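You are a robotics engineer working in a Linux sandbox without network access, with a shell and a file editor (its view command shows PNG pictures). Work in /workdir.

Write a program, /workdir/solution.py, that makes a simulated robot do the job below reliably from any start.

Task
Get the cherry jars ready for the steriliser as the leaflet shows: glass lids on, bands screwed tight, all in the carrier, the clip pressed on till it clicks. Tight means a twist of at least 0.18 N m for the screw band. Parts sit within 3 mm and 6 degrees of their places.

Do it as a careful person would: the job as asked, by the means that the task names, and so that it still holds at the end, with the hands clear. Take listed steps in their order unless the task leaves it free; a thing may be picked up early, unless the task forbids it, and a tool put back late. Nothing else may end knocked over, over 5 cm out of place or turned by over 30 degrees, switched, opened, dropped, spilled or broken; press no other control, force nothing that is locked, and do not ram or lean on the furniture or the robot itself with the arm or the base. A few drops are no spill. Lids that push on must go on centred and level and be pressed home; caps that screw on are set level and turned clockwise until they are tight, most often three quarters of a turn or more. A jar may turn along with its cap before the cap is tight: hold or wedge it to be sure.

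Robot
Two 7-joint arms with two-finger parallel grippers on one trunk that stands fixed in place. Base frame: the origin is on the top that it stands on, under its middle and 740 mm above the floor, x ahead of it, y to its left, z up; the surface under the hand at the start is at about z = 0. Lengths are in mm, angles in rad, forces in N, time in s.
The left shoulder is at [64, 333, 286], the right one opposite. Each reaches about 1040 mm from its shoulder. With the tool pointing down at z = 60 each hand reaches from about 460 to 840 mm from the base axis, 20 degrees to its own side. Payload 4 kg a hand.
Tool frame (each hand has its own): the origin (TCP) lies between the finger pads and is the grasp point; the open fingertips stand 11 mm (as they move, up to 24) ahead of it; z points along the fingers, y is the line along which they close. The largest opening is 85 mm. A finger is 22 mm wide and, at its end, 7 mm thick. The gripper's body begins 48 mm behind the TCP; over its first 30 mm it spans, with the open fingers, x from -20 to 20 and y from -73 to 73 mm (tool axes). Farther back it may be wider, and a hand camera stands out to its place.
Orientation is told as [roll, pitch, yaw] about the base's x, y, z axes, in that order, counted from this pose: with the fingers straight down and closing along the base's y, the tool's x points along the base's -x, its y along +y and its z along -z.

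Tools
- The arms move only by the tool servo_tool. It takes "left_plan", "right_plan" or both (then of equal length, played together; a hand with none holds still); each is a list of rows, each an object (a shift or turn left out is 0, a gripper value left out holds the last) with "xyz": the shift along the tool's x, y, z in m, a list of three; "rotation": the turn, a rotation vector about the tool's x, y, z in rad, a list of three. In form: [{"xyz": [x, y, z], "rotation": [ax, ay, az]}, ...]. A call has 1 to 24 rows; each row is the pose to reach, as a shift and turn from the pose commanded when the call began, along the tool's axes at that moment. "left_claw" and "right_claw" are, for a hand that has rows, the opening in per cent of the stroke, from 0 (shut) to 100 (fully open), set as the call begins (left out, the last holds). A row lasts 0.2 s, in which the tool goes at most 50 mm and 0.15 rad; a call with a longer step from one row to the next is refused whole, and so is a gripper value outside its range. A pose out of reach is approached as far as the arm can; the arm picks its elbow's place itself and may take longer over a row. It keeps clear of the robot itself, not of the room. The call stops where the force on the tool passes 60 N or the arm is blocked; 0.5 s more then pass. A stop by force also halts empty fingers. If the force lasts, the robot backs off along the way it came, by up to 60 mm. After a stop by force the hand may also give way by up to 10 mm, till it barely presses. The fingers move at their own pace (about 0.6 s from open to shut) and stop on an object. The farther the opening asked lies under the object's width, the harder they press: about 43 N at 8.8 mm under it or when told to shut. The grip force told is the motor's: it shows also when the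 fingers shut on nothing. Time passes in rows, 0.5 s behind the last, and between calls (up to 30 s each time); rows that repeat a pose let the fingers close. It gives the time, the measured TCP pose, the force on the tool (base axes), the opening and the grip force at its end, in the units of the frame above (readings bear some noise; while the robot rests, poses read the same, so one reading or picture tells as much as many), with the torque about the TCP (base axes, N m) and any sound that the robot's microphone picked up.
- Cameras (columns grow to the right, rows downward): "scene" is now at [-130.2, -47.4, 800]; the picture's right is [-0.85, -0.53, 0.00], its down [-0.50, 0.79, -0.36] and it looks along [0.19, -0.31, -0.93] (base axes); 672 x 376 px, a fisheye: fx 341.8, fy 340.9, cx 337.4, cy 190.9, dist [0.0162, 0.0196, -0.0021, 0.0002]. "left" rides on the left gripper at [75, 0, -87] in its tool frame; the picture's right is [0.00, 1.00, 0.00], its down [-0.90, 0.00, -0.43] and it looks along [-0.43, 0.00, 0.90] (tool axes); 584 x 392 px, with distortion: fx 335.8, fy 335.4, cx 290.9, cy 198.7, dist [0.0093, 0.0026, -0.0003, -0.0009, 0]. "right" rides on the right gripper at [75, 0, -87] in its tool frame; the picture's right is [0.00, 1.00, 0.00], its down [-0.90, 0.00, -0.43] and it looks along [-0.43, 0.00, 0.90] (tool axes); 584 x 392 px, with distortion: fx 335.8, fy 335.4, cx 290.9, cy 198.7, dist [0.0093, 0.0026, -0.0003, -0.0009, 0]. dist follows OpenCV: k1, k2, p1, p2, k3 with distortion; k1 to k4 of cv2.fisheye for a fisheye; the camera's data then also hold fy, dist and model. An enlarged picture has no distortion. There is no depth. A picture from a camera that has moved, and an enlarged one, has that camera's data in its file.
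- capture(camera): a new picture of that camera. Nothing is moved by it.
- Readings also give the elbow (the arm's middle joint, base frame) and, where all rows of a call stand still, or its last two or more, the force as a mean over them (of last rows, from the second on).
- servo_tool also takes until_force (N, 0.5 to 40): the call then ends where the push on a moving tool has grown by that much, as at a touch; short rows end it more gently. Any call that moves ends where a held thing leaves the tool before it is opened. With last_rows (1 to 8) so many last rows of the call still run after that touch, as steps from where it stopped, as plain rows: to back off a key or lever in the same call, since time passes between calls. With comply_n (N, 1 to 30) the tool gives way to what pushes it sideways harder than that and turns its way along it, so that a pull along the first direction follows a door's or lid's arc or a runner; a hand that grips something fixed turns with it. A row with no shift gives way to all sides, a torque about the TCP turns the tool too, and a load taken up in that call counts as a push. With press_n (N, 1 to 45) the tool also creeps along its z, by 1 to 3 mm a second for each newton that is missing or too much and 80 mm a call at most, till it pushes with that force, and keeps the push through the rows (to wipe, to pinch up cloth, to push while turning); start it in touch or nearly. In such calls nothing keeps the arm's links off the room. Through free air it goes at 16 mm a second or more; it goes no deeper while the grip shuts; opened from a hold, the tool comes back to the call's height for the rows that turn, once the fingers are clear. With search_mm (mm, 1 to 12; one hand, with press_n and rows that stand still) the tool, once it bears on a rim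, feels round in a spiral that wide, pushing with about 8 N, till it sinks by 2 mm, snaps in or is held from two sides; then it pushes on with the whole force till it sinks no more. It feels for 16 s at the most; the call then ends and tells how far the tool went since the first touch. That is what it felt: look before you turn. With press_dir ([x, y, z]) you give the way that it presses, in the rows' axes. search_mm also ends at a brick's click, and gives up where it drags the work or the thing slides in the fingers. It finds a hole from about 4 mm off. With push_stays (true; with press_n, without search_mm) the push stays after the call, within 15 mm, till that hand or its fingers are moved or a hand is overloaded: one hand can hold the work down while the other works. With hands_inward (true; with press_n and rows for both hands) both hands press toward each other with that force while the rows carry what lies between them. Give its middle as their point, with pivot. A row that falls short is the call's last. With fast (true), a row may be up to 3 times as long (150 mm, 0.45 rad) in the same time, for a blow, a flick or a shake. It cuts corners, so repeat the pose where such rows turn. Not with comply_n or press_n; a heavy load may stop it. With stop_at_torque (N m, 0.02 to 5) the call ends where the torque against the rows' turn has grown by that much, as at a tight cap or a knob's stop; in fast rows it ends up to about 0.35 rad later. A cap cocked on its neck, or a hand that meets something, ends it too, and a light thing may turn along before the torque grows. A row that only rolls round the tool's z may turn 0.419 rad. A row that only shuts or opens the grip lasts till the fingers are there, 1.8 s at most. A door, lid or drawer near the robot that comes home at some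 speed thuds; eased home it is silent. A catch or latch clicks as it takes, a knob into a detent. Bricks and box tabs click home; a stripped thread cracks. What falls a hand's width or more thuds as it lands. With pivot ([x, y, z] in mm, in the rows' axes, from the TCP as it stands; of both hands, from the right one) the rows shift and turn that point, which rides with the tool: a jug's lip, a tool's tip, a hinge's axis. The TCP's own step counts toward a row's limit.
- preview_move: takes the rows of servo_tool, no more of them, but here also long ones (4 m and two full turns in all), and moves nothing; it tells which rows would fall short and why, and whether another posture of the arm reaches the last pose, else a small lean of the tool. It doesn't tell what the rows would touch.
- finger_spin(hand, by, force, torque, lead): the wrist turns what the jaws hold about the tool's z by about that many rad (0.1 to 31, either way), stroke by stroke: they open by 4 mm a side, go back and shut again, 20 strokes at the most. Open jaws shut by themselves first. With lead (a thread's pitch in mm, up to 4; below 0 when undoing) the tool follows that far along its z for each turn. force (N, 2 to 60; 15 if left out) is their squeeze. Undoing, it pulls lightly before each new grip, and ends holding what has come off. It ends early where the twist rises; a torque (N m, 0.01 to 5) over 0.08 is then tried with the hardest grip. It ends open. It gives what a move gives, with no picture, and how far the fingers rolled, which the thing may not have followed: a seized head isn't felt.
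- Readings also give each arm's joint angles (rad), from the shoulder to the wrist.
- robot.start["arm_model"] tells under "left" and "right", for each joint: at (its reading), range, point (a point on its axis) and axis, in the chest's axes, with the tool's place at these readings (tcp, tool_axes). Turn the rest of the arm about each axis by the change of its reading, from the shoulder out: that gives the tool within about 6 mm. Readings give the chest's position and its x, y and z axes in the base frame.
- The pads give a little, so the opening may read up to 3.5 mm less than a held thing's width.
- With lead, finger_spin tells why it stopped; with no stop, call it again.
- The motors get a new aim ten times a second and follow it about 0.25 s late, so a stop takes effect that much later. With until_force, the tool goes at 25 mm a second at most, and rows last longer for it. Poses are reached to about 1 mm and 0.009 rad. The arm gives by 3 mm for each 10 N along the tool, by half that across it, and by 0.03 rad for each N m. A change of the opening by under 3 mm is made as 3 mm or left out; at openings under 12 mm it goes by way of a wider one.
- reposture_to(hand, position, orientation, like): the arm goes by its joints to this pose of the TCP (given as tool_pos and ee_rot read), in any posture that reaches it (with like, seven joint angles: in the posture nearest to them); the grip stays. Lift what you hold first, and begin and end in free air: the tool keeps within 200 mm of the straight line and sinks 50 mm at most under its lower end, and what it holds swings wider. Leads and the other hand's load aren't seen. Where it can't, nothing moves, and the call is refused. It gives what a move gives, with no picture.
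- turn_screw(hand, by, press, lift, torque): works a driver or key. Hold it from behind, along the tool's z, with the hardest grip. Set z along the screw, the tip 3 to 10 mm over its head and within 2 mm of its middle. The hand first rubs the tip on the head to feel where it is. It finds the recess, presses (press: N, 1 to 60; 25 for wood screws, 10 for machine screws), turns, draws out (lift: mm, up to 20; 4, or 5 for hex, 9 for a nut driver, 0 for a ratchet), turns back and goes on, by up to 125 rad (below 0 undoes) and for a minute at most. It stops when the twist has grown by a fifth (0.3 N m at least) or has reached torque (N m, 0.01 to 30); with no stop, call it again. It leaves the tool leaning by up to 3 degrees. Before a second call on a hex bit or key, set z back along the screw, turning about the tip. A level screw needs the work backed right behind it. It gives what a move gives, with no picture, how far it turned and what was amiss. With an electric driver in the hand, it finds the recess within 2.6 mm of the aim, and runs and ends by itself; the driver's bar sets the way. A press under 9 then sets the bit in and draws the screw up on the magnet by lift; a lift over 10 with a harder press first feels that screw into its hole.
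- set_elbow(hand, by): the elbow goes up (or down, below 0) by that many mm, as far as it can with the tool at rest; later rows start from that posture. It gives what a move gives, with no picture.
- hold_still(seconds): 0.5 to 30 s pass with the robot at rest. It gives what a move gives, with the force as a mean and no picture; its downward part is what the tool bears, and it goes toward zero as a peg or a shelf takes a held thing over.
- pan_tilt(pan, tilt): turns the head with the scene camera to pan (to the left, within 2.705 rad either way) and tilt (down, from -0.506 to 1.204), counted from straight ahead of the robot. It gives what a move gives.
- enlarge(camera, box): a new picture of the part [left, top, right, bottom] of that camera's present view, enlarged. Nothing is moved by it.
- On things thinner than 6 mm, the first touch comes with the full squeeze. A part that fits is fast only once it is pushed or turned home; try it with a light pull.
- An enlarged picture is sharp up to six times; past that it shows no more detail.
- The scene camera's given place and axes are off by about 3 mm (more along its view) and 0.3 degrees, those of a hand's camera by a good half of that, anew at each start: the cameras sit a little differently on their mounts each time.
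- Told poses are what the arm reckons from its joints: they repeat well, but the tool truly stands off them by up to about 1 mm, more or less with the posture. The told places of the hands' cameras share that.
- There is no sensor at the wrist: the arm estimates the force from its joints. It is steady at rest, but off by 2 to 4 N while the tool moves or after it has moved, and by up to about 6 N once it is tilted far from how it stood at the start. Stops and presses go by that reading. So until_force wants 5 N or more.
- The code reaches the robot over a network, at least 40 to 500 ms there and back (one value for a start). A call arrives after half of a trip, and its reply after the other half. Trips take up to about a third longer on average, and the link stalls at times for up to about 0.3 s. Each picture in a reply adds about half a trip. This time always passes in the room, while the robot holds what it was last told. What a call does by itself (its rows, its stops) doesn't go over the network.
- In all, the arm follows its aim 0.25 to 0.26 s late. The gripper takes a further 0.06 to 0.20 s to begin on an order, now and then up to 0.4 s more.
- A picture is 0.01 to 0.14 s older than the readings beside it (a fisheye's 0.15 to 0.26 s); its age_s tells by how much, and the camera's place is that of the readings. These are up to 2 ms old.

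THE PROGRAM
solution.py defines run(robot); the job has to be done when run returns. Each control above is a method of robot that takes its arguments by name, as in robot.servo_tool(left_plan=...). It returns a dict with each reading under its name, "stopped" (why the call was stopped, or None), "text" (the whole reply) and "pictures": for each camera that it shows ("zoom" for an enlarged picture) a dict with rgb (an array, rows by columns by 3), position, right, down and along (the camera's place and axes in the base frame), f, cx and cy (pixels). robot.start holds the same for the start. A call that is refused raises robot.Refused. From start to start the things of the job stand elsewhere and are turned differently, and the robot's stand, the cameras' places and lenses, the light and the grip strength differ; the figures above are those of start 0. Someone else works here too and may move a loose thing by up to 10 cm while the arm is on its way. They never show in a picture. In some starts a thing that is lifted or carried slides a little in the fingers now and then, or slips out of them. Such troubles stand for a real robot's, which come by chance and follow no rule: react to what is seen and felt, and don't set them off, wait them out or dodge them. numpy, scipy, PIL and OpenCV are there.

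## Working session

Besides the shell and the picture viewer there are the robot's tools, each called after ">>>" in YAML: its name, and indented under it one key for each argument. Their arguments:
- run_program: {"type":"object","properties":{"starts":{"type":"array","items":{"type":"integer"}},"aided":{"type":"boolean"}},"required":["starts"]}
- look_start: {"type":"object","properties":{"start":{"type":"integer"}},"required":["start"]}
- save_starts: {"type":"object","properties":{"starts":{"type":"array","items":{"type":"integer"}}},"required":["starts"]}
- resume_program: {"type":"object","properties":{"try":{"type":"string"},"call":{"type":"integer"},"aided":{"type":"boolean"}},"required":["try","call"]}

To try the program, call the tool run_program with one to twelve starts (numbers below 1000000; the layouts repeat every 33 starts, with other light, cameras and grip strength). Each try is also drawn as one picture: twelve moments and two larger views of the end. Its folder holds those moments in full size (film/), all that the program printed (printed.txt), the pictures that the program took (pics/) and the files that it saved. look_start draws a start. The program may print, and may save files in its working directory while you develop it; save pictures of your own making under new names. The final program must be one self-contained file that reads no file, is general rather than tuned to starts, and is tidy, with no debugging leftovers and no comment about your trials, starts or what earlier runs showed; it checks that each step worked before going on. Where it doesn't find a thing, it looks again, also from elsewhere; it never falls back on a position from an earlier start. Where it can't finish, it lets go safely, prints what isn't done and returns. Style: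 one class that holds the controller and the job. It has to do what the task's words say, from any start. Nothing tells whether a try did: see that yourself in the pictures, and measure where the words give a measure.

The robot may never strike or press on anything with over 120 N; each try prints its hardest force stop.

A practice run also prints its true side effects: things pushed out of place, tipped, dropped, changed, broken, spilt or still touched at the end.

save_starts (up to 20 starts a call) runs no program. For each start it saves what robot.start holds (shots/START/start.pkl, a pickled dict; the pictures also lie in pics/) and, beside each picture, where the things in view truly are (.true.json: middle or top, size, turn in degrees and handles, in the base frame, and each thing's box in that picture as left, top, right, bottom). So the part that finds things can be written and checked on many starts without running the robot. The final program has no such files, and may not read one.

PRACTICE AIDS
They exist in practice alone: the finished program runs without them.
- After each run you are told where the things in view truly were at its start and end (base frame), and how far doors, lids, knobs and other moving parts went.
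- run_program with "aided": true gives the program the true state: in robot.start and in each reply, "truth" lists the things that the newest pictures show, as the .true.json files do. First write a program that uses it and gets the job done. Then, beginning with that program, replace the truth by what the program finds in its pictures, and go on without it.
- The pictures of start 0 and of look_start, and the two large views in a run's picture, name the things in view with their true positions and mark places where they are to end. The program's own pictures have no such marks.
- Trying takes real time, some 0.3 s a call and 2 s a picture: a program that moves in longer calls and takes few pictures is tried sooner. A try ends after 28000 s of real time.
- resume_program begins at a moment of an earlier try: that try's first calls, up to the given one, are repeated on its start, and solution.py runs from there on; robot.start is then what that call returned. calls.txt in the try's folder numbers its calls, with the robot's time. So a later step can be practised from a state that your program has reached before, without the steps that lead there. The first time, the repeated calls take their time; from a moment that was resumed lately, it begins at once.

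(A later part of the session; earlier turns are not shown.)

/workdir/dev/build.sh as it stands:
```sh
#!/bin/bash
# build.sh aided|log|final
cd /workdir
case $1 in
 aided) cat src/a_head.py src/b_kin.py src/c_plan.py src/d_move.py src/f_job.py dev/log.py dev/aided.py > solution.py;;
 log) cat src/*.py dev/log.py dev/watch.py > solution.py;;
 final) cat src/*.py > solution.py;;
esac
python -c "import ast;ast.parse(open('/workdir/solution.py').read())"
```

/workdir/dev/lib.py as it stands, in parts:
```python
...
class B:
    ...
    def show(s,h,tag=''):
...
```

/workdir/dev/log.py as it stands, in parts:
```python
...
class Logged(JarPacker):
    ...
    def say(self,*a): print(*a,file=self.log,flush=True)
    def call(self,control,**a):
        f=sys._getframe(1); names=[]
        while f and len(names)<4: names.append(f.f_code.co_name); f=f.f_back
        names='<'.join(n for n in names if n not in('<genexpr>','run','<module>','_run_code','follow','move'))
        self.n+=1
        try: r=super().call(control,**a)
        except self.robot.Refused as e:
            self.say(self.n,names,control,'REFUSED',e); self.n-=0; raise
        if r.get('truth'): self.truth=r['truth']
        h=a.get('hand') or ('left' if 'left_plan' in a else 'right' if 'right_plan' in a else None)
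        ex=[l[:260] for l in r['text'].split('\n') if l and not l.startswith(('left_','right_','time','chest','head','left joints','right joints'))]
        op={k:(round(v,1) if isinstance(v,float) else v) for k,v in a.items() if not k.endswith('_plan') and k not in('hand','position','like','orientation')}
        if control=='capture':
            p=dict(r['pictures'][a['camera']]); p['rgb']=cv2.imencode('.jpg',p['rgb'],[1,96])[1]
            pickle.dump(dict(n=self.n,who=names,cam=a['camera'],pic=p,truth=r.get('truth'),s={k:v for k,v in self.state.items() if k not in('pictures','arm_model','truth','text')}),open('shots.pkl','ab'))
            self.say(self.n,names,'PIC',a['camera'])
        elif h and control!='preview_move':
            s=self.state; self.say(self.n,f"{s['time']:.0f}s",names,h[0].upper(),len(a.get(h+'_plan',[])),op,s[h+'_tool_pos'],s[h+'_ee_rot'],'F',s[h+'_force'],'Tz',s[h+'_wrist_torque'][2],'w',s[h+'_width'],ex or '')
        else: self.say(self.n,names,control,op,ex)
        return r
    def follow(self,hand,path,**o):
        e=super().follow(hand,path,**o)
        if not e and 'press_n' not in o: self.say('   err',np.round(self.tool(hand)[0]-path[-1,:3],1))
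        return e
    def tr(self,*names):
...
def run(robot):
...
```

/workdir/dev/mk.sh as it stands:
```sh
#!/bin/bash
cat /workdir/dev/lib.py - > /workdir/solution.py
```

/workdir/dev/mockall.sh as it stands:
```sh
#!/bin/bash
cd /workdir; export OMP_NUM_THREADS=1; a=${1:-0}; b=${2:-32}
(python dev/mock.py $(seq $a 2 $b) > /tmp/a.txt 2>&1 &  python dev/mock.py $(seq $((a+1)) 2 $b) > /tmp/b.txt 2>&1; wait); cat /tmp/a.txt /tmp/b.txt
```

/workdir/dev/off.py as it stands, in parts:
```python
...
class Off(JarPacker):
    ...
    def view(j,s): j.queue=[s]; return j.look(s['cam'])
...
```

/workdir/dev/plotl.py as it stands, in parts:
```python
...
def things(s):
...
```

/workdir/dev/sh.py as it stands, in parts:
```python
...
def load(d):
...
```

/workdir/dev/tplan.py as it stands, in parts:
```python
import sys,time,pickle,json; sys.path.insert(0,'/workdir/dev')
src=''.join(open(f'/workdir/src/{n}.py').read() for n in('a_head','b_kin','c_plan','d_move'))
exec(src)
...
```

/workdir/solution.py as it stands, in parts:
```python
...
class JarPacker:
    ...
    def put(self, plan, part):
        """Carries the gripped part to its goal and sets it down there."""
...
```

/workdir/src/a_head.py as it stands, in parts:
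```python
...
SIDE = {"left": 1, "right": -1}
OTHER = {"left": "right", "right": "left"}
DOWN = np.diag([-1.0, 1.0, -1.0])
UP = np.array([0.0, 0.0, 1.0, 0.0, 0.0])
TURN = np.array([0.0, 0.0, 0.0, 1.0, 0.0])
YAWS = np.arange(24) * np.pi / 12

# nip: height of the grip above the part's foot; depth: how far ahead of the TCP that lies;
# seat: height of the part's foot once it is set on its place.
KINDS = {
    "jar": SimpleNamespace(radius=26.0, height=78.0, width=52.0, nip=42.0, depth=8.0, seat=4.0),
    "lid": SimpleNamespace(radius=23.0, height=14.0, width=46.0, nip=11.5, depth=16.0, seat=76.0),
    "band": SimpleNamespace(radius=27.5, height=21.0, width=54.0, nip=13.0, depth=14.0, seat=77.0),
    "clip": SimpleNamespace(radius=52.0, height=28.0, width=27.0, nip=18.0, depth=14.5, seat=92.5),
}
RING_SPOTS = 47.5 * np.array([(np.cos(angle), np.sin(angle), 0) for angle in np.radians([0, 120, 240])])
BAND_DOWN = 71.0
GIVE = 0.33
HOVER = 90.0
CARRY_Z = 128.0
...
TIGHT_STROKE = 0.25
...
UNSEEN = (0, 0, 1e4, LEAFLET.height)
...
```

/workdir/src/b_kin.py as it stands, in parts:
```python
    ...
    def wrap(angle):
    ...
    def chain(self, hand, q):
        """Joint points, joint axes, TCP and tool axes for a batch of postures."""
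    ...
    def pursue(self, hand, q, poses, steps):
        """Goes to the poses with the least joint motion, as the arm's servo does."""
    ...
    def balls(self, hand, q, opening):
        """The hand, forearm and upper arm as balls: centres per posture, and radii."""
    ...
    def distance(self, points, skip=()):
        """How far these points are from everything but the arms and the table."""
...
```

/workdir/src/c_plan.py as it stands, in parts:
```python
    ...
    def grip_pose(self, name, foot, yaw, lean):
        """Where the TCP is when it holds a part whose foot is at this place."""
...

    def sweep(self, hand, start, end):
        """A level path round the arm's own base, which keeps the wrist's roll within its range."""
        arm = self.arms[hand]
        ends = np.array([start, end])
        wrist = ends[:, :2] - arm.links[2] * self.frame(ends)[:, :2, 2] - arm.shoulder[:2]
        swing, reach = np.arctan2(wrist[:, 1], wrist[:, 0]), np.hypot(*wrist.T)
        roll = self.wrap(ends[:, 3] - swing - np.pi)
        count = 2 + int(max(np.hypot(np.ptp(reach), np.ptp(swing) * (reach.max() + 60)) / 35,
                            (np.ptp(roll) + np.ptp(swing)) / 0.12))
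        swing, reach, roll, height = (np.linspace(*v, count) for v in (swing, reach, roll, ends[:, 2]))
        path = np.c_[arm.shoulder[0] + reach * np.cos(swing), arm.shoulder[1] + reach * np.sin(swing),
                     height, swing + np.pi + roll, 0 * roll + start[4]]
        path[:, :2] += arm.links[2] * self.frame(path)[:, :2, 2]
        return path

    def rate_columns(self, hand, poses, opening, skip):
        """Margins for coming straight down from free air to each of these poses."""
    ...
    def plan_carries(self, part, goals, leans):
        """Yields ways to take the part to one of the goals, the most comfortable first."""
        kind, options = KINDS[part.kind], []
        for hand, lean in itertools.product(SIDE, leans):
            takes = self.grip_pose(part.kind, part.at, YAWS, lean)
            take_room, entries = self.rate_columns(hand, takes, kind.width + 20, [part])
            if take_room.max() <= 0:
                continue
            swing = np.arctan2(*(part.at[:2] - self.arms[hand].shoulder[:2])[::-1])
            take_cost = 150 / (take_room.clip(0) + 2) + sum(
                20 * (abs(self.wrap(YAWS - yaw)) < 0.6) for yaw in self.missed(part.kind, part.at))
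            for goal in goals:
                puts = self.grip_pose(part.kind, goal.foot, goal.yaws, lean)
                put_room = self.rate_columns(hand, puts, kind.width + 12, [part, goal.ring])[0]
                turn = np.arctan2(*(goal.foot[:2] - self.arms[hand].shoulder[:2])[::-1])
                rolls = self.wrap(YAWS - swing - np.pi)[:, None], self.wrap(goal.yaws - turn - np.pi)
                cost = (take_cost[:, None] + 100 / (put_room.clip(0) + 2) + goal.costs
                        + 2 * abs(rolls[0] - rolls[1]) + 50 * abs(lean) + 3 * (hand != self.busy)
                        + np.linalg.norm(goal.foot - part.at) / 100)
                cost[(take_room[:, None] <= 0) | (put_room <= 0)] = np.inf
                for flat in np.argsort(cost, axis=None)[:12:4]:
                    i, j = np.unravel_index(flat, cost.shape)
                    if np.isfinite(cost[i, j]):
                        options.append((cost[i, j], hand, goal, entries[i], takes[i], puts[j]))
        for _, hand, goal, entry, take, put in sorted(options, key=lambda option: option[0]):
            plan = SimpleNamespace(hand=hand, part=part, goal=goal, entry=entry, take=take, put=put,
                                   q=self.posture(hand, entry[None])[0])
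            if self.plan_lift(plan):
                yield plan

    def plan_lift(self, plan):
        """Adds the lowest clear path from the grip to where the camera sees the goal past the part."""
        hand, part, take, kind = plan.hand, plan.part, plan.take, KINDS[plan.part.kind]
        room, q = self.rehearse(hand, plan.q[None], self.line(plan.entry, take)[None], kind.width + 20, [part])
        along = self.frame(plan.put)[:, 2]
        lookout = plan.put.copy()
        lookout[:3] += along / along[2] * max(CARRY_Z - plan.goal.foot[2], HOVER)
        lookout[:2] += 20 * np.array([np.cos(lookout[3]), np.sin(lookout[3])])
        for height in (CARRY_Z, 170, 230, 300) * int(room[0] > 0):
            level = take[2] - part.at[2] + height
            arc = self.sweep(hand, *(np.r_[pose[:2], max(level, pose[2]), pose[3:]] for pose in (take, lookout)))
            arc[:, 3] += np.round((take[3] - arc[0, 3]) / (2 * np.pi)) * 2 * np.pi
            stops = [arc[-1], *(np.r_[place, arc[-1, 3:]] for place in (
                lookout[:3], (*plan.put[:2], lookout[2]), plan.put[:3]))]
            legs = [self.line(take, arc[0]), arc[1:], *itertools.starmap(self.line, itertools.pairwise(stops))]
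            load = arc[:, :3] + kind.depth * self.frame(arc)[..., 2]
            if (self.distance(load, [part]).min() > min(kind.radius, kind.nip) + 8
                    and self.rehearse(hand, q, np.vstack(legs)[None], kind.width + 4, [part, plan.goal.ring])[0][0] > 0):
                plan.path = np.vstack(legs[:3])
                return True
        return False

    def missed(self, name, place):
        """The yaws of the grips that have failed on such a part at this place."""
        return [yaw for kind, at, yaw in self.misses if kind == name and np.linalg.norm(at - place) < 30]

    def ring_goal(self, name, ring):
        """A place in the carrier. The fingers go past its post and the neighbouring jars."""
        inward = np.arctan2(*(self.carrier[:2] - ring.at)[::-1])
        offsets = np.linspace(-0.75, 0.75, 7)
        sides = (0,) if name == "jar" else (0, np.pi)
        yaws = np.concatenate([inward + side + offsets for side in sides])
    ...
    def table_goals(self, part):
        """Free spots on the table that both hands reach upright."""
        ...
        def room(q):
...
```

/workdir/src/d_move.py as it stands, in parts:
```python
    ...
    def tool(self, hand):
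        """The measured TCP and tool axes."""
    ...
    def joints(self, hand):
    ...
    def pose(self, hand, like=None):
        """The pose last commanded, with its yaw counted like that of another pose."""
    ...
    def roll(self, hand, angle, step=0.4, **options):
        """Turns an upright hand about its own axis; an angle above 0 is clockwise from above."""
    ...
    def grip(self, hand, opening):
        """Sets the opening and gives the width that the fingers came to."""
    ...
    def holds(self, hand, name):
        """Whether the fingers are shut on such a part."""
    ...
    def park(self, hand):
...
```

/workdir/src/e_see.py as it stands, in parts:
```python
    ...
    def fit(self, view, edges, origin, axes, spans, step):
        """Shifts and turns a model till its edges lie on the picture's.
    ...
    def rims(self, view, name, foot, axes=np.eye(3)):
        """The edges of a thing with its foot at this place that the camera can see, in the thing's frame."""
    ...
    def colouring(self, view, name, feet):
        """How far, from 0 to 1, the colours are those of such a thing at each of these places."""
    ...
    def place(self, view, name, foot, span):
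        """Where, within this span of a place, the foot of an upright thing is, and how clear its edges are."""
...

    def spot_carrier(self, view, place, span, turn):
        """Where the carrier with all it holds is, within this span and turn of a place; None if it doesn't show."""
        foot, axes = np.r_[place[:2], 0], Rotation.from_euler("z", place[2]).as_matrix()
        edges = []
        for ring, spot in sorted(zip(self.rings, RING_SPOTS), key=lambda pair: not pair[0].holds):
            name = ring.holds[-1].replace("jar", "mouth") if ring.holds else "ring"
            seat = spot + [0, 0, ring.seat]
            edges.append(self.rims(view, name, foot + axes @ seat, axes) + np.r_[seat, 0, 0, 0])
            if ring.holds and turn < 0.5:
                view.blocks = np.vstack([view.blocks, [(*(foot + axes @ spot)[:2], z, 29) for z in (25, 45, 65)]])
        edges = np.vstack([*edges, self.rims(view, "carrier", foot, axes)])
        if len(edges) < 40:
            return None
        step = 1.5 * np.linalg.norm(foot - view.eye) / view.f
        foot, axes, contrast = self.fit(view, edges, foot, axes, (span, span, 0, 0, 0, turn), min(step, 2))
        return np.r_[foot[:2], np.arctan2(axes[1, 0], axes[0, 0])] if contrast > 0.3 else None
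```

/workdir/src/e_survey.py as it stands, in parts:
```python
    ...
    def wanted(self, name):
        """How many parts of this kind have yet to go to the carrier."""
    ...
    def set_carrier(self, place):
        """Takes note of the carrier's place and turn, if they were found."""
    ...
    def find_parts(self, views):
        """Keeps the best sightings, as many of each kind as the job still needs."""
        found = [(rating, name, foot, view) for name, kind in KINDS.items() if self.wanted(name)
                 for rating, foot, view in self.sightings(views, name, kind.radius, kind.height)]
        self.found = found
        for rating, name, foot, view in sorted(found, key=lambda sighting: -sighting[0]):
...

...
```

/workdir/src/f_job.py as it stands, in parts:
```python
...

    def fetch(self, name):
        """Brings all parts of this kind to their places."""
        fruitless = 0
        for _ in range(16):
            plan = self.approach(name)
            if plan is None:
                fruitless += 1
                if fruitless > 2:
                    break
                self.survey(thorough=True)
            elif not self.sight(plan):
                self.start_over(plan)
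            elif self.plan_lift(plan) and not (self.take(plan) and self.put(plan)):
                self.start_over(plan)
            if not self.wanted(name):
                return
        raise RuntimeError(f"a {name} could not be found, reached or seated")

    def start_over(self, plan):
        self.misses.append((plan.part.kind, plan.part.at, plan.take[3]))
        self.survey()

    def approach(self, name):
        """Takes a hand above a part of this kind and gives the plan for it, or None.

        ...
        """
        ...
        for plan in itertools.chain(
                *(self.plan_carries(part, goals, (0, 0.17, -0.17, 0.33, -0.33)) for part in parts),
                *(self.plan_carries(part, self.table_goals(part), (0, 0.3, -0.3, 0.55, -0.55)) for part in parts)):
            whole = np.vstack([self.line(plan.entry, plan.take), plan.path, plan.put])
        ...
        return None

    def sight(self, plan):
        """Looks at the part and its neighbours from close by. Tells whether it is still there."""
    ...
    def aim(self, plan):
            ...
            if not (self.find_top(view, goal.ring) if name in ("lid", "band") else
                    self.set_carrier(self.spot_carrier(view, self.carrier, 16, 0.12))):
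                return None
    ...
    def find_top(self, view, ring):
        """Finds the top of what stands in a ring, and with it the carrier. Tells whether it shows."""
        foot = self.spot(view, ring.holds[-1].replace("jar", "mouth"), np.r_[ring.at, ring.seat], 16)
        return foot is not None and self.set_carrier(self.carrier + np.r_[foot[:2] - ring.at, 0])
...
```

```bash
cd /workdir && cat > dev/ed.py <<'E'
def sub(p,a,b):
    p='/workdir/src/'+p+'.py' if '/' not in p else p
    s=open(p).read(); assert s.count(a)==1,(p,s.count(a),a); open(p,'w').write(s.replace(a,b))
def meth(p,name,new):
    """replace a whole method"""
    import re
    p='/workdir/src/'+p+'.py'; s=open(p).read(); i=s.index('    def '+name+'(')
    m=re.search(r'\n(    def |    @|    # ---|\ndef )',s[i+5:]); k=i+5+m.start()+1 if m else len(s)
    open(p,'w').write(s[:i]+(new.strip('\n')+'\n'+('\n' if m else '') if new else '')+s[k:])
E
python - <<'E'
import sys; sys.path.insert(0,'/workdir/dev')
from ed import *
sub('a_head','BAND_DOWN = 71.0\n','BAND_DOWN = 71.0\nPITCH = 4.0\n')
meth('e_see','spot_carrier','''
    def spot_carrier(self, view, place, span, turn):
        """Where the carrier with all it holds is, within this span and turn of a place; None if it doesn't show."""
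        foot, count, best = np.r_[place[:2], 0], 1 + int(turn / 0.5), (0.3, None)
        step = min(2, 1.5 * np.linalg.norm(foot - view.eye) / view.f)
        for angle in place[2] + np.arange(count) * 2 * turn / count:
            axes, edges, past = Rotation.from_euler("z", angle).as_matrix(), [], SimpleNamespace(**vars(view))
            for ring, spot in sorted(zip(self.rings, RING_SPOTS), key=lambda pair: not pair[0].holds):
                seat = spot + [0, 0, ring.seat]
                edges.append(self.rims(past, self.top(ring), foot + axes @ seat, axes) + np.r_[seat, 0, 0, 0])
                if ring.holds:
                    past.blocks = np.vstack([past.blocks, [(*(foot + axes @ spot)[:2], z, 29) for z in (25, 45, 65)]])
            edges = np.vstack([*edges, self.rims(past, "carrier", foot, axes)])
            if len(edges) > 40:
                found, axes, contrast = self.fit(view, edges, foot, axes, (span, span, 0, 0, 0, turn / count), step)
                if contrast > best[0]:
                    best = contrast, np.r_[found[:2], np.arctan2(axes[1, 0], axes[0, 0])]
        return best[1]

    @staticmethod
    def top(ring):
        """What shows from above in a ring."""
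        return ("ring", "mouth", "lid", "band")[len(ring.holds)]
''')
sub('f_job','ring.holds[-1].replace("jar", "mouth")','self.top(ring)')
meth('c_plan','missed','''
    def missed(self, name, place):
        """The yaws at which taking or putting such a part has failed at this place."""
        return [pose[3] for kind, pose in self.misses if kind == name and np.linalg.norm(pose[:2] - place[:2]) < 30]

    def distaste(self, name, place, yaws):
        """The added cost of trying again what has failed."""
        return sum(20 * (abs(self.wrap(yaws - yaw)) < 0.4) for yaw in self.missed(name, place))
''')
sub('c_plan','''150 / (take_room.clip(0) + 2) + sum(
                20 * (abs(self.wrap(YAWS - yaw)) < 0.6) for yaw in self.missed(part.kind, part.at))''','150 / (take_room.clip(0) + 2) + self.distaste(part.kind, part.at, YAWS)')
sub('c_plan','+ np.linalg.norm(goal.foot - part.at) / 100)','+ np.linalg.norm(goal.foot - part.at) / 100 + self.distaste(part.kind, goal.foot, goal.yaws))')
meth('f_job','fetch','''
    def fetch(self, name):
        """Brings all parts of this kind to their places."""
        fruitless = 0
        for _ in range(16):
            plan = self.approach(name)
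            if plan is None:
                fruitless += 1
                if fruitless > 2:
                    break
                self.misses.clear()
                self.survey(thorough=True)
            elif not self.sight(plan):
                self.start_over(name, plan.take)
            elif not self.plan_lift(plan):
                continue
            elif not self.take(plan):
                self.start_over(name, plan.take)
            elif not self.put(plan):
                self.start_over(name, plan.put)
            if not self.wanted(name):
                return
        raise RuntimeError(f"a {name} could not be found, reached or seated")
''')
meth('f_job','start_over','''
    def start_over(self, name, pose):
        self.misses.append((name, pose))
        self.survey()
''')
sub('e_survey','''        found = [(rating, name, foot, view) for name, kind in KINDS.items() if self.wanted(name)
''','''        found = [(rating * 0.6 ** len(self.missed(name, foot)), name, foot, view)
                 for name, kind in KINDS.items() if self.wanted(name)
''')
E
cat > dev/mock.py <<'E'
"""kinematic mock: runs the whole job with truth perception; reports plans, routes, least margins"""
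import sys,time,pickle,json,glob; sys.path.insert(0,'/workdir/dev')
exec(''.join(open(f).read() for f in sorted(glob.glob('/workdir/src/*.py'))))
from plotl import things
NM={'cherry jar':'jar','glass lid':'lid','screw band':'band','spring clip':'clip'}
class Mock(JarPacker):
    def __init__(j,s,seed=0):
        st=pickle.load(open(f'/workdir/shots/{s}/start.pkl','rb')); super().__init__(SimpleNamespace(start=st,Refused=KeyError)); j.out=[]; j.t=0; j.nrep=0; j.rng=np.random.default_rng(seed)
        for h in SIDE: j.aims[h]=tuple(v[0] for v in j.chain(h,j.joints(h)[None])[2:]); j.setq(h,j.joints(h))
        for t in things(s):
            c=np.array(t['centre']); a=np.radians(t['yaw'])
            if t['name'] in NM: j.loose.append(j.mk(NM[t['name']],c))
            if t['name']=='jar carrier':
                if seed: a=j.rng.uniform(0,7)
                j.set_carrier(np.r_[c[:2],a+np.pi/2])
            if t['name']=='jar leaflet':
                f=a+np.pi/2; d=np.array([np.cos(f),np.sin(f)]); w=np.array([-d[1],d[0]]); j.leaflets+=[(*(c[:2]-96.5*d),f,220),(*(c[:2]-96.5*d+800*w),f,225)]
                j.table=(c[:2]-290*d+400*w,(820,1800),np.degrees(f))
        if s==5: j.loose.append(j.mk('lid',[182,-445]))
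        if s==27: j.loose.append(j.mk('lid',[270,-609]))
        if seed:
            for p in j.loose:
                for _ in range(20):
                    n=p.at+np.r_[j.rng.uniform(-60,60,2),0]
                    if j.distance(n[None]+[0,0,5],[p])[0]>KINDS[p.kind].radius+12: p.at=n; break
        j.clutter=[UNSEEN]
    def mk(j,k,c): return SimpleNamespace(kind=k,at=np.r_[c[:2],0.])
    def setq(j,h,q):
        _,_,p,R=j.chain(h,q[None]); j.state.update({h+'_joint angles':q,h+'_tool_pos':p[0],h+'_ee_rot':Rotation.from_matrix(R[0]@DOWN).as_euler('xyz')})
    def call(j,c,**a):
        r={'stopped':None,'text':''}
        if c=='reposture_to': j.t+=2+2*np.abs(j.joints(a['hand'])-a['like']).max(); j.nrep+=1; j.setq(a['hand'],np.array(a['like']))
        if c=='servo_tool':
            h='left' if 'left_plan' in a else 'right'; p,R=j.aims[h]; q=j.joints(h)[None]; last=(np.zeros(3),np.eye(3))
            for row in a[h+'_plan']:
                d=np.array(row.get('xyz',[0,0,0]))*1000; T=Rotation.from_rotvec(row.get('rotation',[0,0,0])).as_matrix(); w=Rotation.from_matrix(last[1].T@T).as_rotvec()
                assert np.linalg.norm(d-last[0])<=50.01 and (np.linalg.norm(w)<=0.15 or (np.linalg.norm(d-last[0])<1e-3 and np.abs(w[:2]).max()<1e-4 and abs(w[2])<0.419)),('step',d-last[0],w); last=(d,T)
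                A=R@T; q,e=j.pursue(h,q,np.r_[p+R@d,np.arctan2(-A[0,1],A[1,1]),np.arctan2(A[2,0],-A[2,2])][None],4); j.t+=0.2
                lim=j.arms[h].limits
                if e[0]>0.02 or (q<lim[:,0]).any() or (q>lim[:,1]).any(): j.out.append('LIMIT:'+sys._getframe(2).f_code.co_name+sys._getframe(3).f_code.co_name); break
            j.t+=0.8; j.setq(h,q[0])
            if h+'_claw' in a: j.state[h+'_width']=a[h+'_claw']*.85 or j.w
            if 'press_n' in a: j.sounds.append('snap')
        return r
    def survey(j,thorough=False):
        for h in SIDE: j.park(h)
        if not j.clutter: j.out.append('SURVEY<'+sys._getframe(1).f_code.co_name)
        j.clutter=[]
    def look(j,c): return None
    def spot(j,v,name,foot,span): return foot
    def spot_carrier(j,v,place,*a): return place
    def spot_held(j,v,hand,name):
        k=KINDS[name]; p,R=j.tool(hand); return p+R[:,2]*k.depth-[0,0,k.nip+3*abs(j.pose(hand)[4])],0.
    def feel(j,h,pose):
        f=sys._getframe(1); n=f.f_code.co_name; d={'seat':14,'press_clip':11}.get(n,0)
        if n=='run_down' and j.state[h+'_width']<40: d=8+6.5*(f.f_locals['attempt']==0)
        super().feel(h,pose+UP*d); return d
    def twist(j,h,o): j.roll(h,2*TIGHT_STROKE,.05); return True
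    def take(j,p):
        j.w=KINDS[p.part.kind].width
        j.out.append(('~' if p.goal.foot[2]==0 else '')+f'{p.part.kind[0]}{p.hand[0].upper()}'+(f'{p.take[4]:+.1f}' if p.take[4] else '')+(f'h{p.path[:,2].max():.0f}' if p.path[:,2].max()>225 else '')); return super().take(p)
    def plan_twists(j,ring):
        for p in super().plan_twists(ring):
            j.out.append(f'T{p.top.hand[0]}:{np.round(p.shift).astype(int).tolist() if p.shift[0] else p.shift[2]}/{p.hold.room:.0f}{"-" if p.hold.grip[4]<0 else ""}'); yield p
    def plan_route(j,*a):
        r=super().plan_route(*a)
        if r is None: j.out.append('noroute')
        return r
if __name__=='__main__':
    for s in map(int,sys.argv[1:]):
        t0=time.time(); j=Mock(s%33,s//33); j.run(); print(s,' '.join(j.out),f'| {j.t:.0f}s cpu{time.time()-t0:.0f}',flush=True)
E
bash dev/mockall.sh 0 32
```

```text
0 jL jL jLh350 lL lR lR bR bR bR Tl:105/12- noroute noroute Tl:105/13- Tl:0/12 cR | 678s cpu13
2 jR jR jR lL-0.2 lR lR bL bL bL+0.3 Tr:0/4 Tr:0/4 Tl:0/11 cR | 730s cpu7
Not finished: a jar could not be found, reached or seated. Left to do: 1 jar(s) to put in place, 3 lid(s) to put in place, 3 band(s) to put in place, 1 clip(s) to put in place, 3 band(s) to tighten, the clip to press on.
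4 jR jR-0.2 SURVEY<fetch SURVEY<fetch | 84s cpu4
6 jR jR jL lL lL-0.2 lR bR bL-0.2 bL Tl:105/18- Tl:0/12 Tl:50/4 cL | 727s cpu9
8 jR+0.2 jR-0.3 jL lL lL lL bL bL bR Tr:50/4 Tr:0/6 Tl:0/7 cL | 678s cpu8
10 jR jR-0.2 jL lL lL lL bL bL bL Tr:0/4 Tr:0/8 Tl:0/4 cL | 707s cpu8
12 jR jR jR lR lR-0.2 lL-0.3 bL bR bR-0.2 Tr:50/3 Tr:0/7 Tl:0/10 cL | 665s cpu7
14 jR jR jL lL lR lR bL bL-0.2 bL Tl:50/4 Tr:0/12 Tl:0/8 cR | 702s cpu8
16 jR jR jL lL lR lR-0.2 bR bR bL Tl:105/16- Tl:0/12 Tr:0/12 cR | 724s cpu10
18 jL jR jR lR lR-0.2 lR bL+0.2 bR bR Tr:0/11 Tr:105/16- Tl:0/12 cR | 706s cpu9
20 jR jR jR lL lL-0.2 lL+0.2 bL bR bR Tr:0/5 Tr:105/16- Tl:0/12 cR | 701s cpu9
22 jL jR jL lL lL lL bL bL-0.2 bR Tr:105/14- Tr:0/12 noroute noroute Tl:0/6 cL | 701s cpu12
24 jR jR jR lL lL-0.2 lL+0.3 bL bR bR Tl:50/4 Tr:0/4 Tr:0/6 cL | 714s cpu7
26 jR jL jL lL lL lL bL bL bL Tr:0/6 Tr:0/4 Tl:0/12 cR | 710s cpu8
28 jL jL jL lL lL lL-0.2 bL+0.2 bR ~bR-0.6 bL noroute noroute noroute noroute noroute noroute noroute noroute noroute noroute noroute noroute Tl:160/26- Tl:0/3 Tr:0/12 cR | 727s cpu25
30 jL jL jL-0.2 lL lL lL bR bR bL-0.3 Tr:0/4 Tr:105/14- Tl:0/12 cL | 697s cpu9
32 jR jR jR lR lR lR bL bL bL Tl:50/4 Tr:0/7 Tl:0/9 cR | 701s cpu8
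1 jR jR jR lL-0.2 lL lL+0.2 bL bL bR Tl:0/6 Tr:0/12 Tr:105/14- cR | 701s cpu9
3 jL jR jR-0.2 lL lR lL bL bL bR Tl:0/5 Tr:0/12 Tl:0/5 cL | 736s cpu7
5 jR jR jR lL lL lL-0.3 bL-0.2 bL bR Tr:105/14- Tl:0/12 Tr:0/12 cR | 722s cpu9
7 jR jR-0.2 jL-0.3h351 lR lR-0.2 lR bR bL bL+0.3 Tr:50/4 Tr:105/14- Tl:0/10 cR | 766s cpu8
9 jR jR jR lR lL lL+0.2 bL bL bR Tr:105/14- Tr:0/10 Tl:0/5 cL | 682s cpu9
11 jL jL jR lL lR lR bR bR-0.2 bR Tl:105/15- Tl:105/15- Tl:0/12 cL | 698s cpu10
13 jR jR jR lL lL+0.2 lR bR bR bR Tl:105/12- Tl:105/18- Tl:0/12 cL | 692s cpu11
15 jL jL jL lR-0.2 lR lR bL bR bR Tl:0/12 Tl:105/15- noroute noroute noroute noroute noroute noroute noroute noroute Tl:105/18- cR | 697s cpu20
17 jR jR jL lL lL lR bR bL bL+0.3 Tl:0/7 Tr:0/12 Tr:105/13- cR | 694s cpu9
Not finished: a band could not be screwed tight. Left to do: 1 clip(s) to put in place, 2 band(s) to tighten, the clip to press on.
19 jR jR-0.2 ~jL-0.3h351 jR+0.2 lL-0.2 lL+0.3 lL-0.3 bR bR bR-0.2 Tr:105/13- SURVEY<screw SURVEY<screw SURVEY<screw SURVEY<screw | 811s cpu20
21 jR jL jR lR lL lL+0.3 bR bL bR Tl:0/12 Tr:0/6 Tr:0/4 cR | 737s cpu7
23 jR jR jR-0.2 lR lR lL+0.2 bR bL bL Tl:105/16- Tr:0/4 Tl:0/12 cR | 710s cpu9
25 jR jR jR-0.2 lR lL lL-0.2 bL bR bR Tl:0/4 Tr:0/5 Tl:0/5 cL | 731s cpu8
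27 jL jL-0.2 jL+0.2h350 lL+0.2 lR-0.3 ~lR lL bL bR-0.3 bL+0.3 Tl:50/4 Tl:105/18- noroute noroute noroute noroute noroute noroute noroute noroute Tl:105/11- cL | 782s cpu10
29 jR jR jR lR lR-0.2 lR bL bR bL-0.2 Tl:0/5 Tr:0/12 Tl:0/4 cL | 708s cpu7
31 jR jR jR lL lL lL-0.3 bL bL bR+0.2 Tl:0/4 Tr:0/6 Tl:0/10 cR | 750s cpu8
```

```bash
cd /workdir && cat > dev/watch.py <<'E'
HH={'jar':78,'lid':14,'band':21,'clip':28,'carrier':113}; NM['jar carrier']='carrier'
class Dev(Logged):
    def near(self,name,foot):
        name=name.replace('mouth','jar')
        T=[(np.r_[t['centre'][:2],t['centre'][2]-HH[name]/2]-foot,t['tilt'],t['yaw']) for t in self.truth if NM.get(t['name'])==name]
        if not T: return None
        d,tilt,yaw=min(T,key=lambda t:np.linalg.norm(t[0])); return d.round(1).tolist(),tilt,yaw
    def read_table(self,views):
        t=_time.process_time(); super().read_table(views)
        self.say('TABLE',len(views),f'{_time.process_time()-t:.0f}s','car',None if self.carrier is None else self.carrier.round(2),[(p.kind,p.at[:2].round().tolist(),round(float(getattr(p,'rating',0)),2)) for p in self.loose],np.round(self.leaflets,2).tolist(),len(self.clutter))
    def survey(self,*a,**k):
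        self.say('EVENT survey',sys._getframe(1).f_code.co_name); super().survey(*a,**k)
        self.say('ODD',[t for t in self.tr(*KINDS) if t[3]>8])
    def spot(self,view,name,foot,span):
        r=super().spot(view,name,foot,span); f,c=self.place(view,name,self.place(view,name,foot,span)[0] if r is None else r,1)
        self.say('SPOT',sys._getframe(1).f_code.co_name,name,'NONE' if r is None else 'ok',f'con {c:.2f} col {self.colouring(view,name,f[None])[0]:.2f}','moved',(f-foot)[:2].round(1).tolist(),'true',self.near(name,f)); return r
    def spot_held(self,view,hand,name):
        r=super().spot_held(view,hand,name); self.say('HELD',name,'NONE' if r is None else (round(float(np.degrees(r[1])),1),'true',self.near(name,r[0]))); return r
    def spot_carrier(self,view,place,*a):
        r=super().spot_carrier(view,place,*a); self.say('CARRIER','NONE' if r is None else ((r-place).round(2).tolist(),round(float(np.degrees(r[2])-90)%120,1),'true',self.near('carrier',r*[1,1,0]))); return r
def _wrap(n):
    def f(self,*a,**k):
        r=getattr(super(Dev,self),n)(*a,**k)
        self.say('RESULT' if r else 'EVENT fail',n,*([a[0].part.kind] if a and hasattr(a[0],'part') else []),self.tr('band','jar') if n in('tighten',) else ''); return r
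    setattr(Dev,n,f)
for _n in('sight','take','put','seat','confirm','run_down','tighten','twist'): _wrap(_n)
E
python - <<'E'
import sys; sys.path.insert(0,'/workdir/dev')
from ed import *
sub('dev/log.py',"""if n not in('<genexpr>','run','<module>','_run_code','follow','move'))""","""if n not in('<genexpr>','run','<module>','_run_code','follow','move','f'))""")
sub('dev/log.py',"len(names)<4","len(names)<6")
sub('dev/log.py',"ex=[l[:260] for l","ex=[l.split(';')[0][:160] for l")
sub('dev/log.py',"'left joints','right joints'))]","'left joints','right joints','stops so far'))]")
sub('dev/log.py',"'Tz',s[h+'_wrist_torque'][2],","'Tz',s[h+'_wrist_torque'][2],s[OTHER[h]+'_wrist_torque'][2],")
s=open('dev/log.py').read(); i=s.index('    def follow'); k=s.index('    def tr(')
open('dev/log.py','w').write(s[:i]+s[k:])
E
cat > /tmp/m4.py <<'E'
import sys; sys.path.insert(0,'/workdir/dev')
from mock import *
j=Mock(4); j.survey()
print(j.carrier,[r.at for r in j.rings],[(p.kind,p.at) for p in j.loose])
try: j.fetch('jar')
except RuntimeError: pass
p=[p for p in j.loose if p.kind=='jar'][0]; print(p,[(r.at,r.holds) for r in j.rings],[g.foot for g in j.table_goals(p)])
for h in SIDE:
  for l in(0,.17,-.17,.33,-.33,.55,-.55):
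    g=j.ring_goal('jar',[r for r in j.rings if not r.holds][0])
    print(h,l,j.rate_columns(h,j.grip_pose('jar',p.at,YAWS,l),72,[p])[0].max().round(),j.rate_columns(h,j.grip_pose('jar',g.foot,g.yaws,l),64,[p,g.ring])[0].round())
E
python /tmp/m4.py
```

```text
[115.         117.           0.45378561] [array([157.6927172 , 137.82262947]), array([ 75.6207153 , 143.56166291]), array([111.6865675 ,  69.61570761])] [('jar', array([-109.,  173.,    0.])), ('lid', array([  79., -161.,    0.])), ('jar', array([-25., 420.,   0.])), ('lid', array([ 230., -149.,    0.])), ('jar', array([  4., 222.,   0.])), ('lid', array([ 233., -248.,    0.])), ('band', array([ 301., -198.,    0.])), ('band', array([231., 221.,   0.])), ('band', array([ 395., -140.,    0.])), ('clip', array([337.,  -6.,   0.]))]
namespace(kind='jar', at=array([-25., 420.,   0.])) [(array([157.6927172 , 137.82262947]), ['jar']), (array([ 75.6207153 , 143.56166291]), ['jar']), (array([111.6865675 ,  69.61570761]), [])] [array([140., -40.,   0.]), array([280., 120.,   0.]), array([220., -40.,   0.]), array([240.,  60.,   0.])]
left 0 -2.0 [-8.  1. 11. 11. 11.  3. -6.]
left 0.17 -1.0 [ -9.  -0.  -6.  -9. -11. -10.  -7.]
left -0.17 -7.0 [-1. -4. 11. 11. 11.  9. -2.]
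left 0.33 -1.0 [ -4.  -4. -15. -22. -25. -22. -16.]
left -0.33 -1.0 [-21.  -4.   7.  10.  10.  10.   2.]
left 0.55 -0.0 [ -1.  -1. -19. -31. -36. -32. -20.]
left -0.55 20.0 [ -7. -13.   2.   0.   7.  11.   7.]
right 0 -1.0 [ -8.   1.  -0. -25.  11.   3.  -6.]
right 0.17 -1.0 [ -9.  -2.  -7. -27.   8.  -2.  -9.]
right -0.17 -1.0 [ -1.  -4.  11. -21.  11.   9.  -2.]
right 0.33 -1.0 [-12.  -6. -11. -29.  -4.  -6. -12.]
right -0.33 -1.0 [-21.  -4.   7. -12.  10.  10.   2.]
right 0.55 -1.0 [ -1.  -1. -13. -29.  -1.  -1.  -1.]
right -0.55 -1.0 [-7. -1. -1. -1. -1. 11.  7.]
```

```bash
cd /workdir && cat > /tmp/m4.py <<'E'
import sys; sys.path.insert(0,'/workdir/dev')
from mock import *
np.set_printoptions(suppress=True,precision=2,linewidth=200)
j=Mock(4); j.survey()
try: j.fetch('jar')
except RuntimeError: pass
p=[p for p in j.loose if p.kind=='jar'][0]
for l in(-.45,-.55,-.7,.55,.7): print(l,j.rate_columns('left',j.grip_pose('jar',p.at,YAWS,l),72,[p])[0].round())
old=j.rehearse
def reh(hand,q,paths,opening,skip=(),other=None):
    r=old(hand,q,paths,opening,skip,other)
    if sys._getframe(1).f_code.co_name=='plan_lift' and r[0][0]<=0:
        _,_,t,R=j.chain(hand,r[1]); k=np.linalg.norm(paths[0,:,:3]-t,axis=1).argmin(); c,rad=j.balls(hand,r[1],opening); d=j.distance(c[:,:-3],skip)[0]-rad[:-3]
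        print(r[0],k,len(paths[0]),paths[0,k],r[1],d.min().round(),d.argmin(),paths[0,-1])
    return r
j.rehearse=reh
print(len(list(j.plan_carries(p,j.table_goals(p)[1:3],(-.55,)))))
E
python /tmp/m4.py
```

```text
-0.45 [ -2. -11. -18. -28. -10. -18. -28. -40. -56. -83. -56. -36. -26. -24. -13. -18.  -7.  -9.  -0.  -1.   3.   4.   2.  -2.]
-0.55 [  6.  -0. -32. -10.  -8. -19. -31. -42. -66. -78. -62. -39. -29. -25. -11. -12.  -9.  -0.   8.  15.  19.  20.  19.  14.]
-0.7 [ 19. -12. -27.  -4.  -7. -21. -33. -46. -61. -68. -57. -44. -33. -23.  -5.  -0.   5.  19.  30.  30.  30.  30.  30.  30.]
0.55 [-29. -25. -11. -12.  -9.  -7.  -3.  -8. -23. -37. -21.  -6.  -2.  -0. -32. -10.  -8. -19. -31. -41. -48. -78. -47. -39.]
0.7 [-33. -23.  -5.  -0.  -1.  -5.  -3. -14. -26. -37. -24. -13.  -2. -12. -27.  -4.  -7. -21. -33. -46. -55. -68. -57. -44.]
[-0.34] 47 73 [363.33 346.64 350.47   3.19  -0.55] [[-0.61  0.54 -0.94  1.36  0.23  1.96 -0.39]] 52.0 3 [282.96 117.04  50.47   2.36  -0.55]
[-1.12] 53 74 [379.1  264.68 350.47   3.14  -0.55] [[-0.41  0.61 -1.    1.29  0.21  1.97 -0.59]] 52.0 12 [283.62 117.91  50.47   2.62  -0.55]
[-1.11] 50 76 [366.31 340.31 350.47   3.21  -0.55] [[-0.61  0.56 -0.99  1.35  0.24  1.97 -0.45]] 52.0 12 [282.96 117.04  50.47   2.36  -0.55]
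[-0.42] 55 83 [419.04 242.83 350.47   3.35  -0.55] [[-0.33  0.66 -0.88  1.15  0.14  1.96 -0.73]] 52.0 12 [223.62 -42.09  50.47   2.62  -0.55]
[-0.3] 47 89 [358.15 442.79 350.47   3.57  -0.55] [[-0.86  0.54 -0.82  1.31  0.18  1.96 -0.39]] 32.0 12 [222.09 -43.62  50.47   2.09  -0.55]
[-0.06] 68 81 [298.36 -39.04 350.47   2.93  -0.55] [[ 0.42  0.8  -0.98  0.94  0.17  1.96 -1.06]] 159.0 42 [224.04 -41.08  50.47   2.88  -0.55]
0
```

```bash
cd /workdir && python - <<'E'
import sys; sys.path.insert(0,'/workdir/dev')
from ed import *
sub('c_plan','def sweep(self, hand, start, end):','def sweep(self, hand, start, end, bulge):')
sub('c_plan','np.hypot(np.ptp(reach), np.ptp(swing) * (reach.max() + 60)) / 35,','np.hypot(np.ptp(reach) + 3 * abs(bulge), np.ptp(swing) * (reach.max() + 60 + abs(bulge))) / 35,')
sub('c_plan','''        path = np.c_[arm.shoulder[0] + reach''','''        reach += bulge * np.sin(np.linspace(0, np.pi, count))
        path = np.c_[arm.shoulder[0] + reach''')
sub('c_plan','''        for height in (CARRY_Z, 170, 230, 300) * int(room[0] > 0):
''','''        if room[0] <= 0:
            return False
        for height, bulge in itertools.product((CARRY_Z, 170, 230, 300), (0, 50, -50, 110)):
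''')
sub('c_plan','''            arc = self.sweep(hand, *(np.r_[pose[:2], max(level, pose[2]), pose[3:]] for pose in (take, lookout)))
''','''            start, end = (np.r_[pose[:2], max(level, pose[2]), pose[3:]] for pose in (take, lookout))
            arc = self.sweep(hand, start, end, bulge)
''')
sub('f_job','(0, 0.3, -0.3, 0.55, -0.55)','RELAY_LEANS')
sub('f_job','(0, 0.17, -0.17, 0.33, -0.33)','LEANS')
sub('a_head','YAWS = np.arange(24) * np.pi / 12\n','YAWS = np.arange(24) * np.pi / 12\nLEANS = (0, 0.17, -0.17, 0.33, -0.33)\nRELAY_LEANS = (0, 0.3, -0.3, 0.55, -0.55, 0.7, -0.7)\n')
E
export OMP_NUM_THREADS=1; (python dev/mock.py 4 0 7 > /tmp/a.txt & python dev/mock.py 27 19 > /tmp/b.txt; wait); cat /tmp/a.txt /tmp/b.txt; bash dev/build.sh log
```

```text
4 jR jR-0.2 ~jL-0.6h280 jL lL lR+0.2 lR-0.3 bR bL bR Tr:105/3- Tr:105/14- Tl:0/7 cL | 744s cpu9
0 jL jL jL lL lR lR bR bR bR Tl:105/12- noroute noroute Tl:105/13- Tl:0/12 cR | 676s cpu13
7 jR jR-0.2 jL-0.3h281 lR lR-0.2 lR bR bL bL+0.3 Tr:50/4 Tr:105/14- Tl:0/10 cR | 766s cpu8
27 jL jL-0.2 jL+0.2 lL+0.2 lR-0.3 ~lR lL bL bR-0.3 bL+0.3 Tl:50/4 Tl:105/18- noroute noroute noroute noroute noroute noroute noroute noroute Tl:105/11- cL | 778s cpu10
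Not finished: a band could not be screwed tight. Left to do: 1 clip(s) to put in place, 2 band(s) to tighten, the clip to press on.
19 jR jR+0.2 ~jL-0.3h351 jR+0.2 lL-0.2 lL+0.3 lL-0.3 bR bR bR-0.2 Tr:105/13- SURVEY<screw SURVEY<screw SURVEY<screw SURVEY<screw | 812s cpu27
```

>>> run_program:
  starts: [115,100,104]
  aided: true

```text
start 115: the program ran to its end; ended at 2013 s after 910 calls; force stops 0; side effects: none; picture: runs/025_start115/film.png
truly, at the start (base frame, mm): jar carrier middle [276.0, 61.0, 57.0], turned 98.0 degrees; cherry jar middle [443.0, 331.0, 39.0], turned -89.0 degrees; glass lid middle [172.0, -122.0, 7.0], turned 107.0 degrees; cherry jar middle [470.0, 167.0, 39.0], turned -63.0 degrees; glass lid middle [315.0, -317.0, 7.0], turned 79.0 degrees; cherry jar middle [270.0, 236.0, 39.0], turned -13.0 degrees; glass lid middle [529.0, -206.0, 7.0], turned 113.0 degrees; screw band middle [500.0, 70.0, 11.0], turned 111.0 degrees; screw band middle [316.0, -160.0, 11.0], turned 83.0 degrees; screw band middle [207.0, -294.0, 11.0], turned -73.0 degrees; spring clip middle [497.0, -89.0, 14.0], turned -80.0 degrees; jar leaflet middle [650.0, 119.0, 133.0], turned -82.0 degrees
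truly, at the end (base frame, mm): jar carrier middle [275.0, 61.0, 57.0], turned 99.0 degrees; cherry jar middle [228.0, 54.0, 43.0], turned -141.0 degrees; glass lid middle [420.0, -91.0, 7.0], turned -14.0 degrees; cherry jar middle [319.0, -124.0, 25.0], turned -79.0 degrees; glass lid middle [370.0, 227.0, 7.0], turned 171.0 degrees; cherry jar middle [303.0, 116.0, 44.0], turned -37.0 degrees; glass lid middle [229.0, 53.0, 83.0], turned 177.0 degrees; screw band middle [228.0, 54.0, 88.0], turned 134.0 degrees; screw band middle [224.0, 113.0, 21.0], turned -4.0 degrees; screw band middle [308.0, 21.0, 31.0], turned -137.0 degrees; spring clip middle [508.0, -91.0, 14.0], turned -78.0 degrees; jar leaflet middle [650.0, 119.0, 133.0], turned -82.0 degrees
Not finished: a band could not be found, reached or seated. Left to do: 3 band(s) to put in place, 1 clip(s) to put in place, 3 band(s) to tighten, the clip to press on.

start 100: the program ran to its end; ended at 904 s after 397 calls; force stops 0; side effects: none; picture: runs/025_start100/film.png
truly, at the start (base frame, mm): jar carrier middle [213.0, 45.0, 57.0], turned -167.0 degrees; cherry jar middle [425.0, 114.0, 39.0], turned -151.0 degrees; glass lid middle [170.0, -206.0, 7.0], turned -41.0 degrees; cherry jar middle [245.0, 314.0, 39.0], turned 28.0 degrees; glass lid middle [15.0, -90.0, 7.0], turned -14.0 degrees; cherry jar middle [402.0, 236.0, 39.0], turned -135.0 degrees; glass lid middle [235.0, -366.0, 7.0], turned -7.0 degrees; screw band middle [404.0, -10.0, 11.0], turned -168.0 degrees; screw band middle [76.0, -182.0, 11.0], turned 51.0 degrees; screw band middle [433.0, -320.0, 11.0], turned 49.0 degrees; spring clip middle [326.0, -194.0, 14.0], turned -74.0 degrees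; jar leaflet middle [600.0, -71.0, 133.0], turned -103.0 degrees
truly, at the end (base frame, mm): jar carrier middle [213.0, 45.0, 57.0], turned -167.0 degrees; cherry jar middle [247.0, 77.0, 43.0], turned -137.0 degrees; glass lid middle [170.0, -206.0, 7.0], turned -41.0 degrees; cherry jar middle [237.0, 401.0, 25.0], turned 2.0 degrees; glass lid middle [15.0, -90.0, 7.0], turned -14.0 degrees; cherry jar middle [224.0, -2.0, 43.0], turned 171.0 degrees; glass lid middle [235.0, -366.0, 7.0], turned -7.0 degrees; screw band middle [404.0, -10.0, 11.0], turned -168.0 degrees; screw band middle [76.0, -182.0, 11.0], turned 51.0 degrees; screw band middle [433.0, -320.0, 11.0], turned 49.0 degrees; spring clip middle [326.0, -194.0, 14.0], turned -74.0 degrees
Not finished: a jar could not be found, reached or seated. Left to do: 1 jar(s) to put in place, 3 lid(s) to put in place, 3 band(s) to put in place, 1 clip(s) to put in place, 3 band(s) to tighten, the clip to press on.

start 104: the program ran to its end; ended at 1292 s after 646 calls; force stops 1, the hardest at 60 N; side effects: none; picture: runs/025_start104/film.png
truly, at the start (base frame, mm): jar carrier middle [227.0, -94.0, 57.0], turned 84.0 degrees; cherry jar middle [146.0, 49.0, 39.0], turned 10.0 degrees; glass lid middle [445.0, -111.0, 7.0], turned -132.0 degrees; cherry jar middle [200.0, 166.0, 39.0], turned -151.0 degrees; glass lid middle [246.0, -251.0, 7.0], turned -138.0 degrees; cherry jar middle [329.0, 149.0, 39.0], turned -144.0 degrees; screw band middle [85.0, -229.0, 11.0], turned 9.0 degrees; screw band middle [345.0, -272.0, 11.0], turned 117.0 degrees; screw band middle [338.0, -463.0, 11.0], turned 102.0 degrees; spring clip middle [461.0, -333.0, 14.0],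 turned -77.0 degrees; jar leaflet middle [639.0, -150.0, 133.0], turned -89.0 degrees
truly, at the end (base frame, mm): jar carrier middle [227.0, -94.0, 57.0], turned 84.0 degrees; cherry jar middle [338.0, -463.0, 39.0], turned -60.0 degrees; glass lid middle [338.0, -463.0, 79.0], turned 125.0 degrees; cherry jar middle [180.0, -88.0, 43.0], turned -158.0 degrees; glass lid middle [246.0, -139.0, 83.0], turned -144.0 degrees; cherry jar middle [246.0, -138.0, 43.0], turned -169.0 degrees; glass lid middle [181.0, -87.0, 83.0], turned -103.0 degrees; screw band middle [180.0, -88.0, 88.0], turned 70.0 degrees; screw band middle [246.0, -138.0, 88.0], turned 110.0 degrees; screw band middle [338.0, -463.0, 84.0], turned 105.0 degrees; spring clip middle [461.0, -333.0, 14.0], turned -77.0 degrees
Not finished: a band could not be found, reached or seated. Left to do: 2 band(s) to put in place, 1 clip(s) to put in place, 3 band(s) to tighten, the clip to press on.
```

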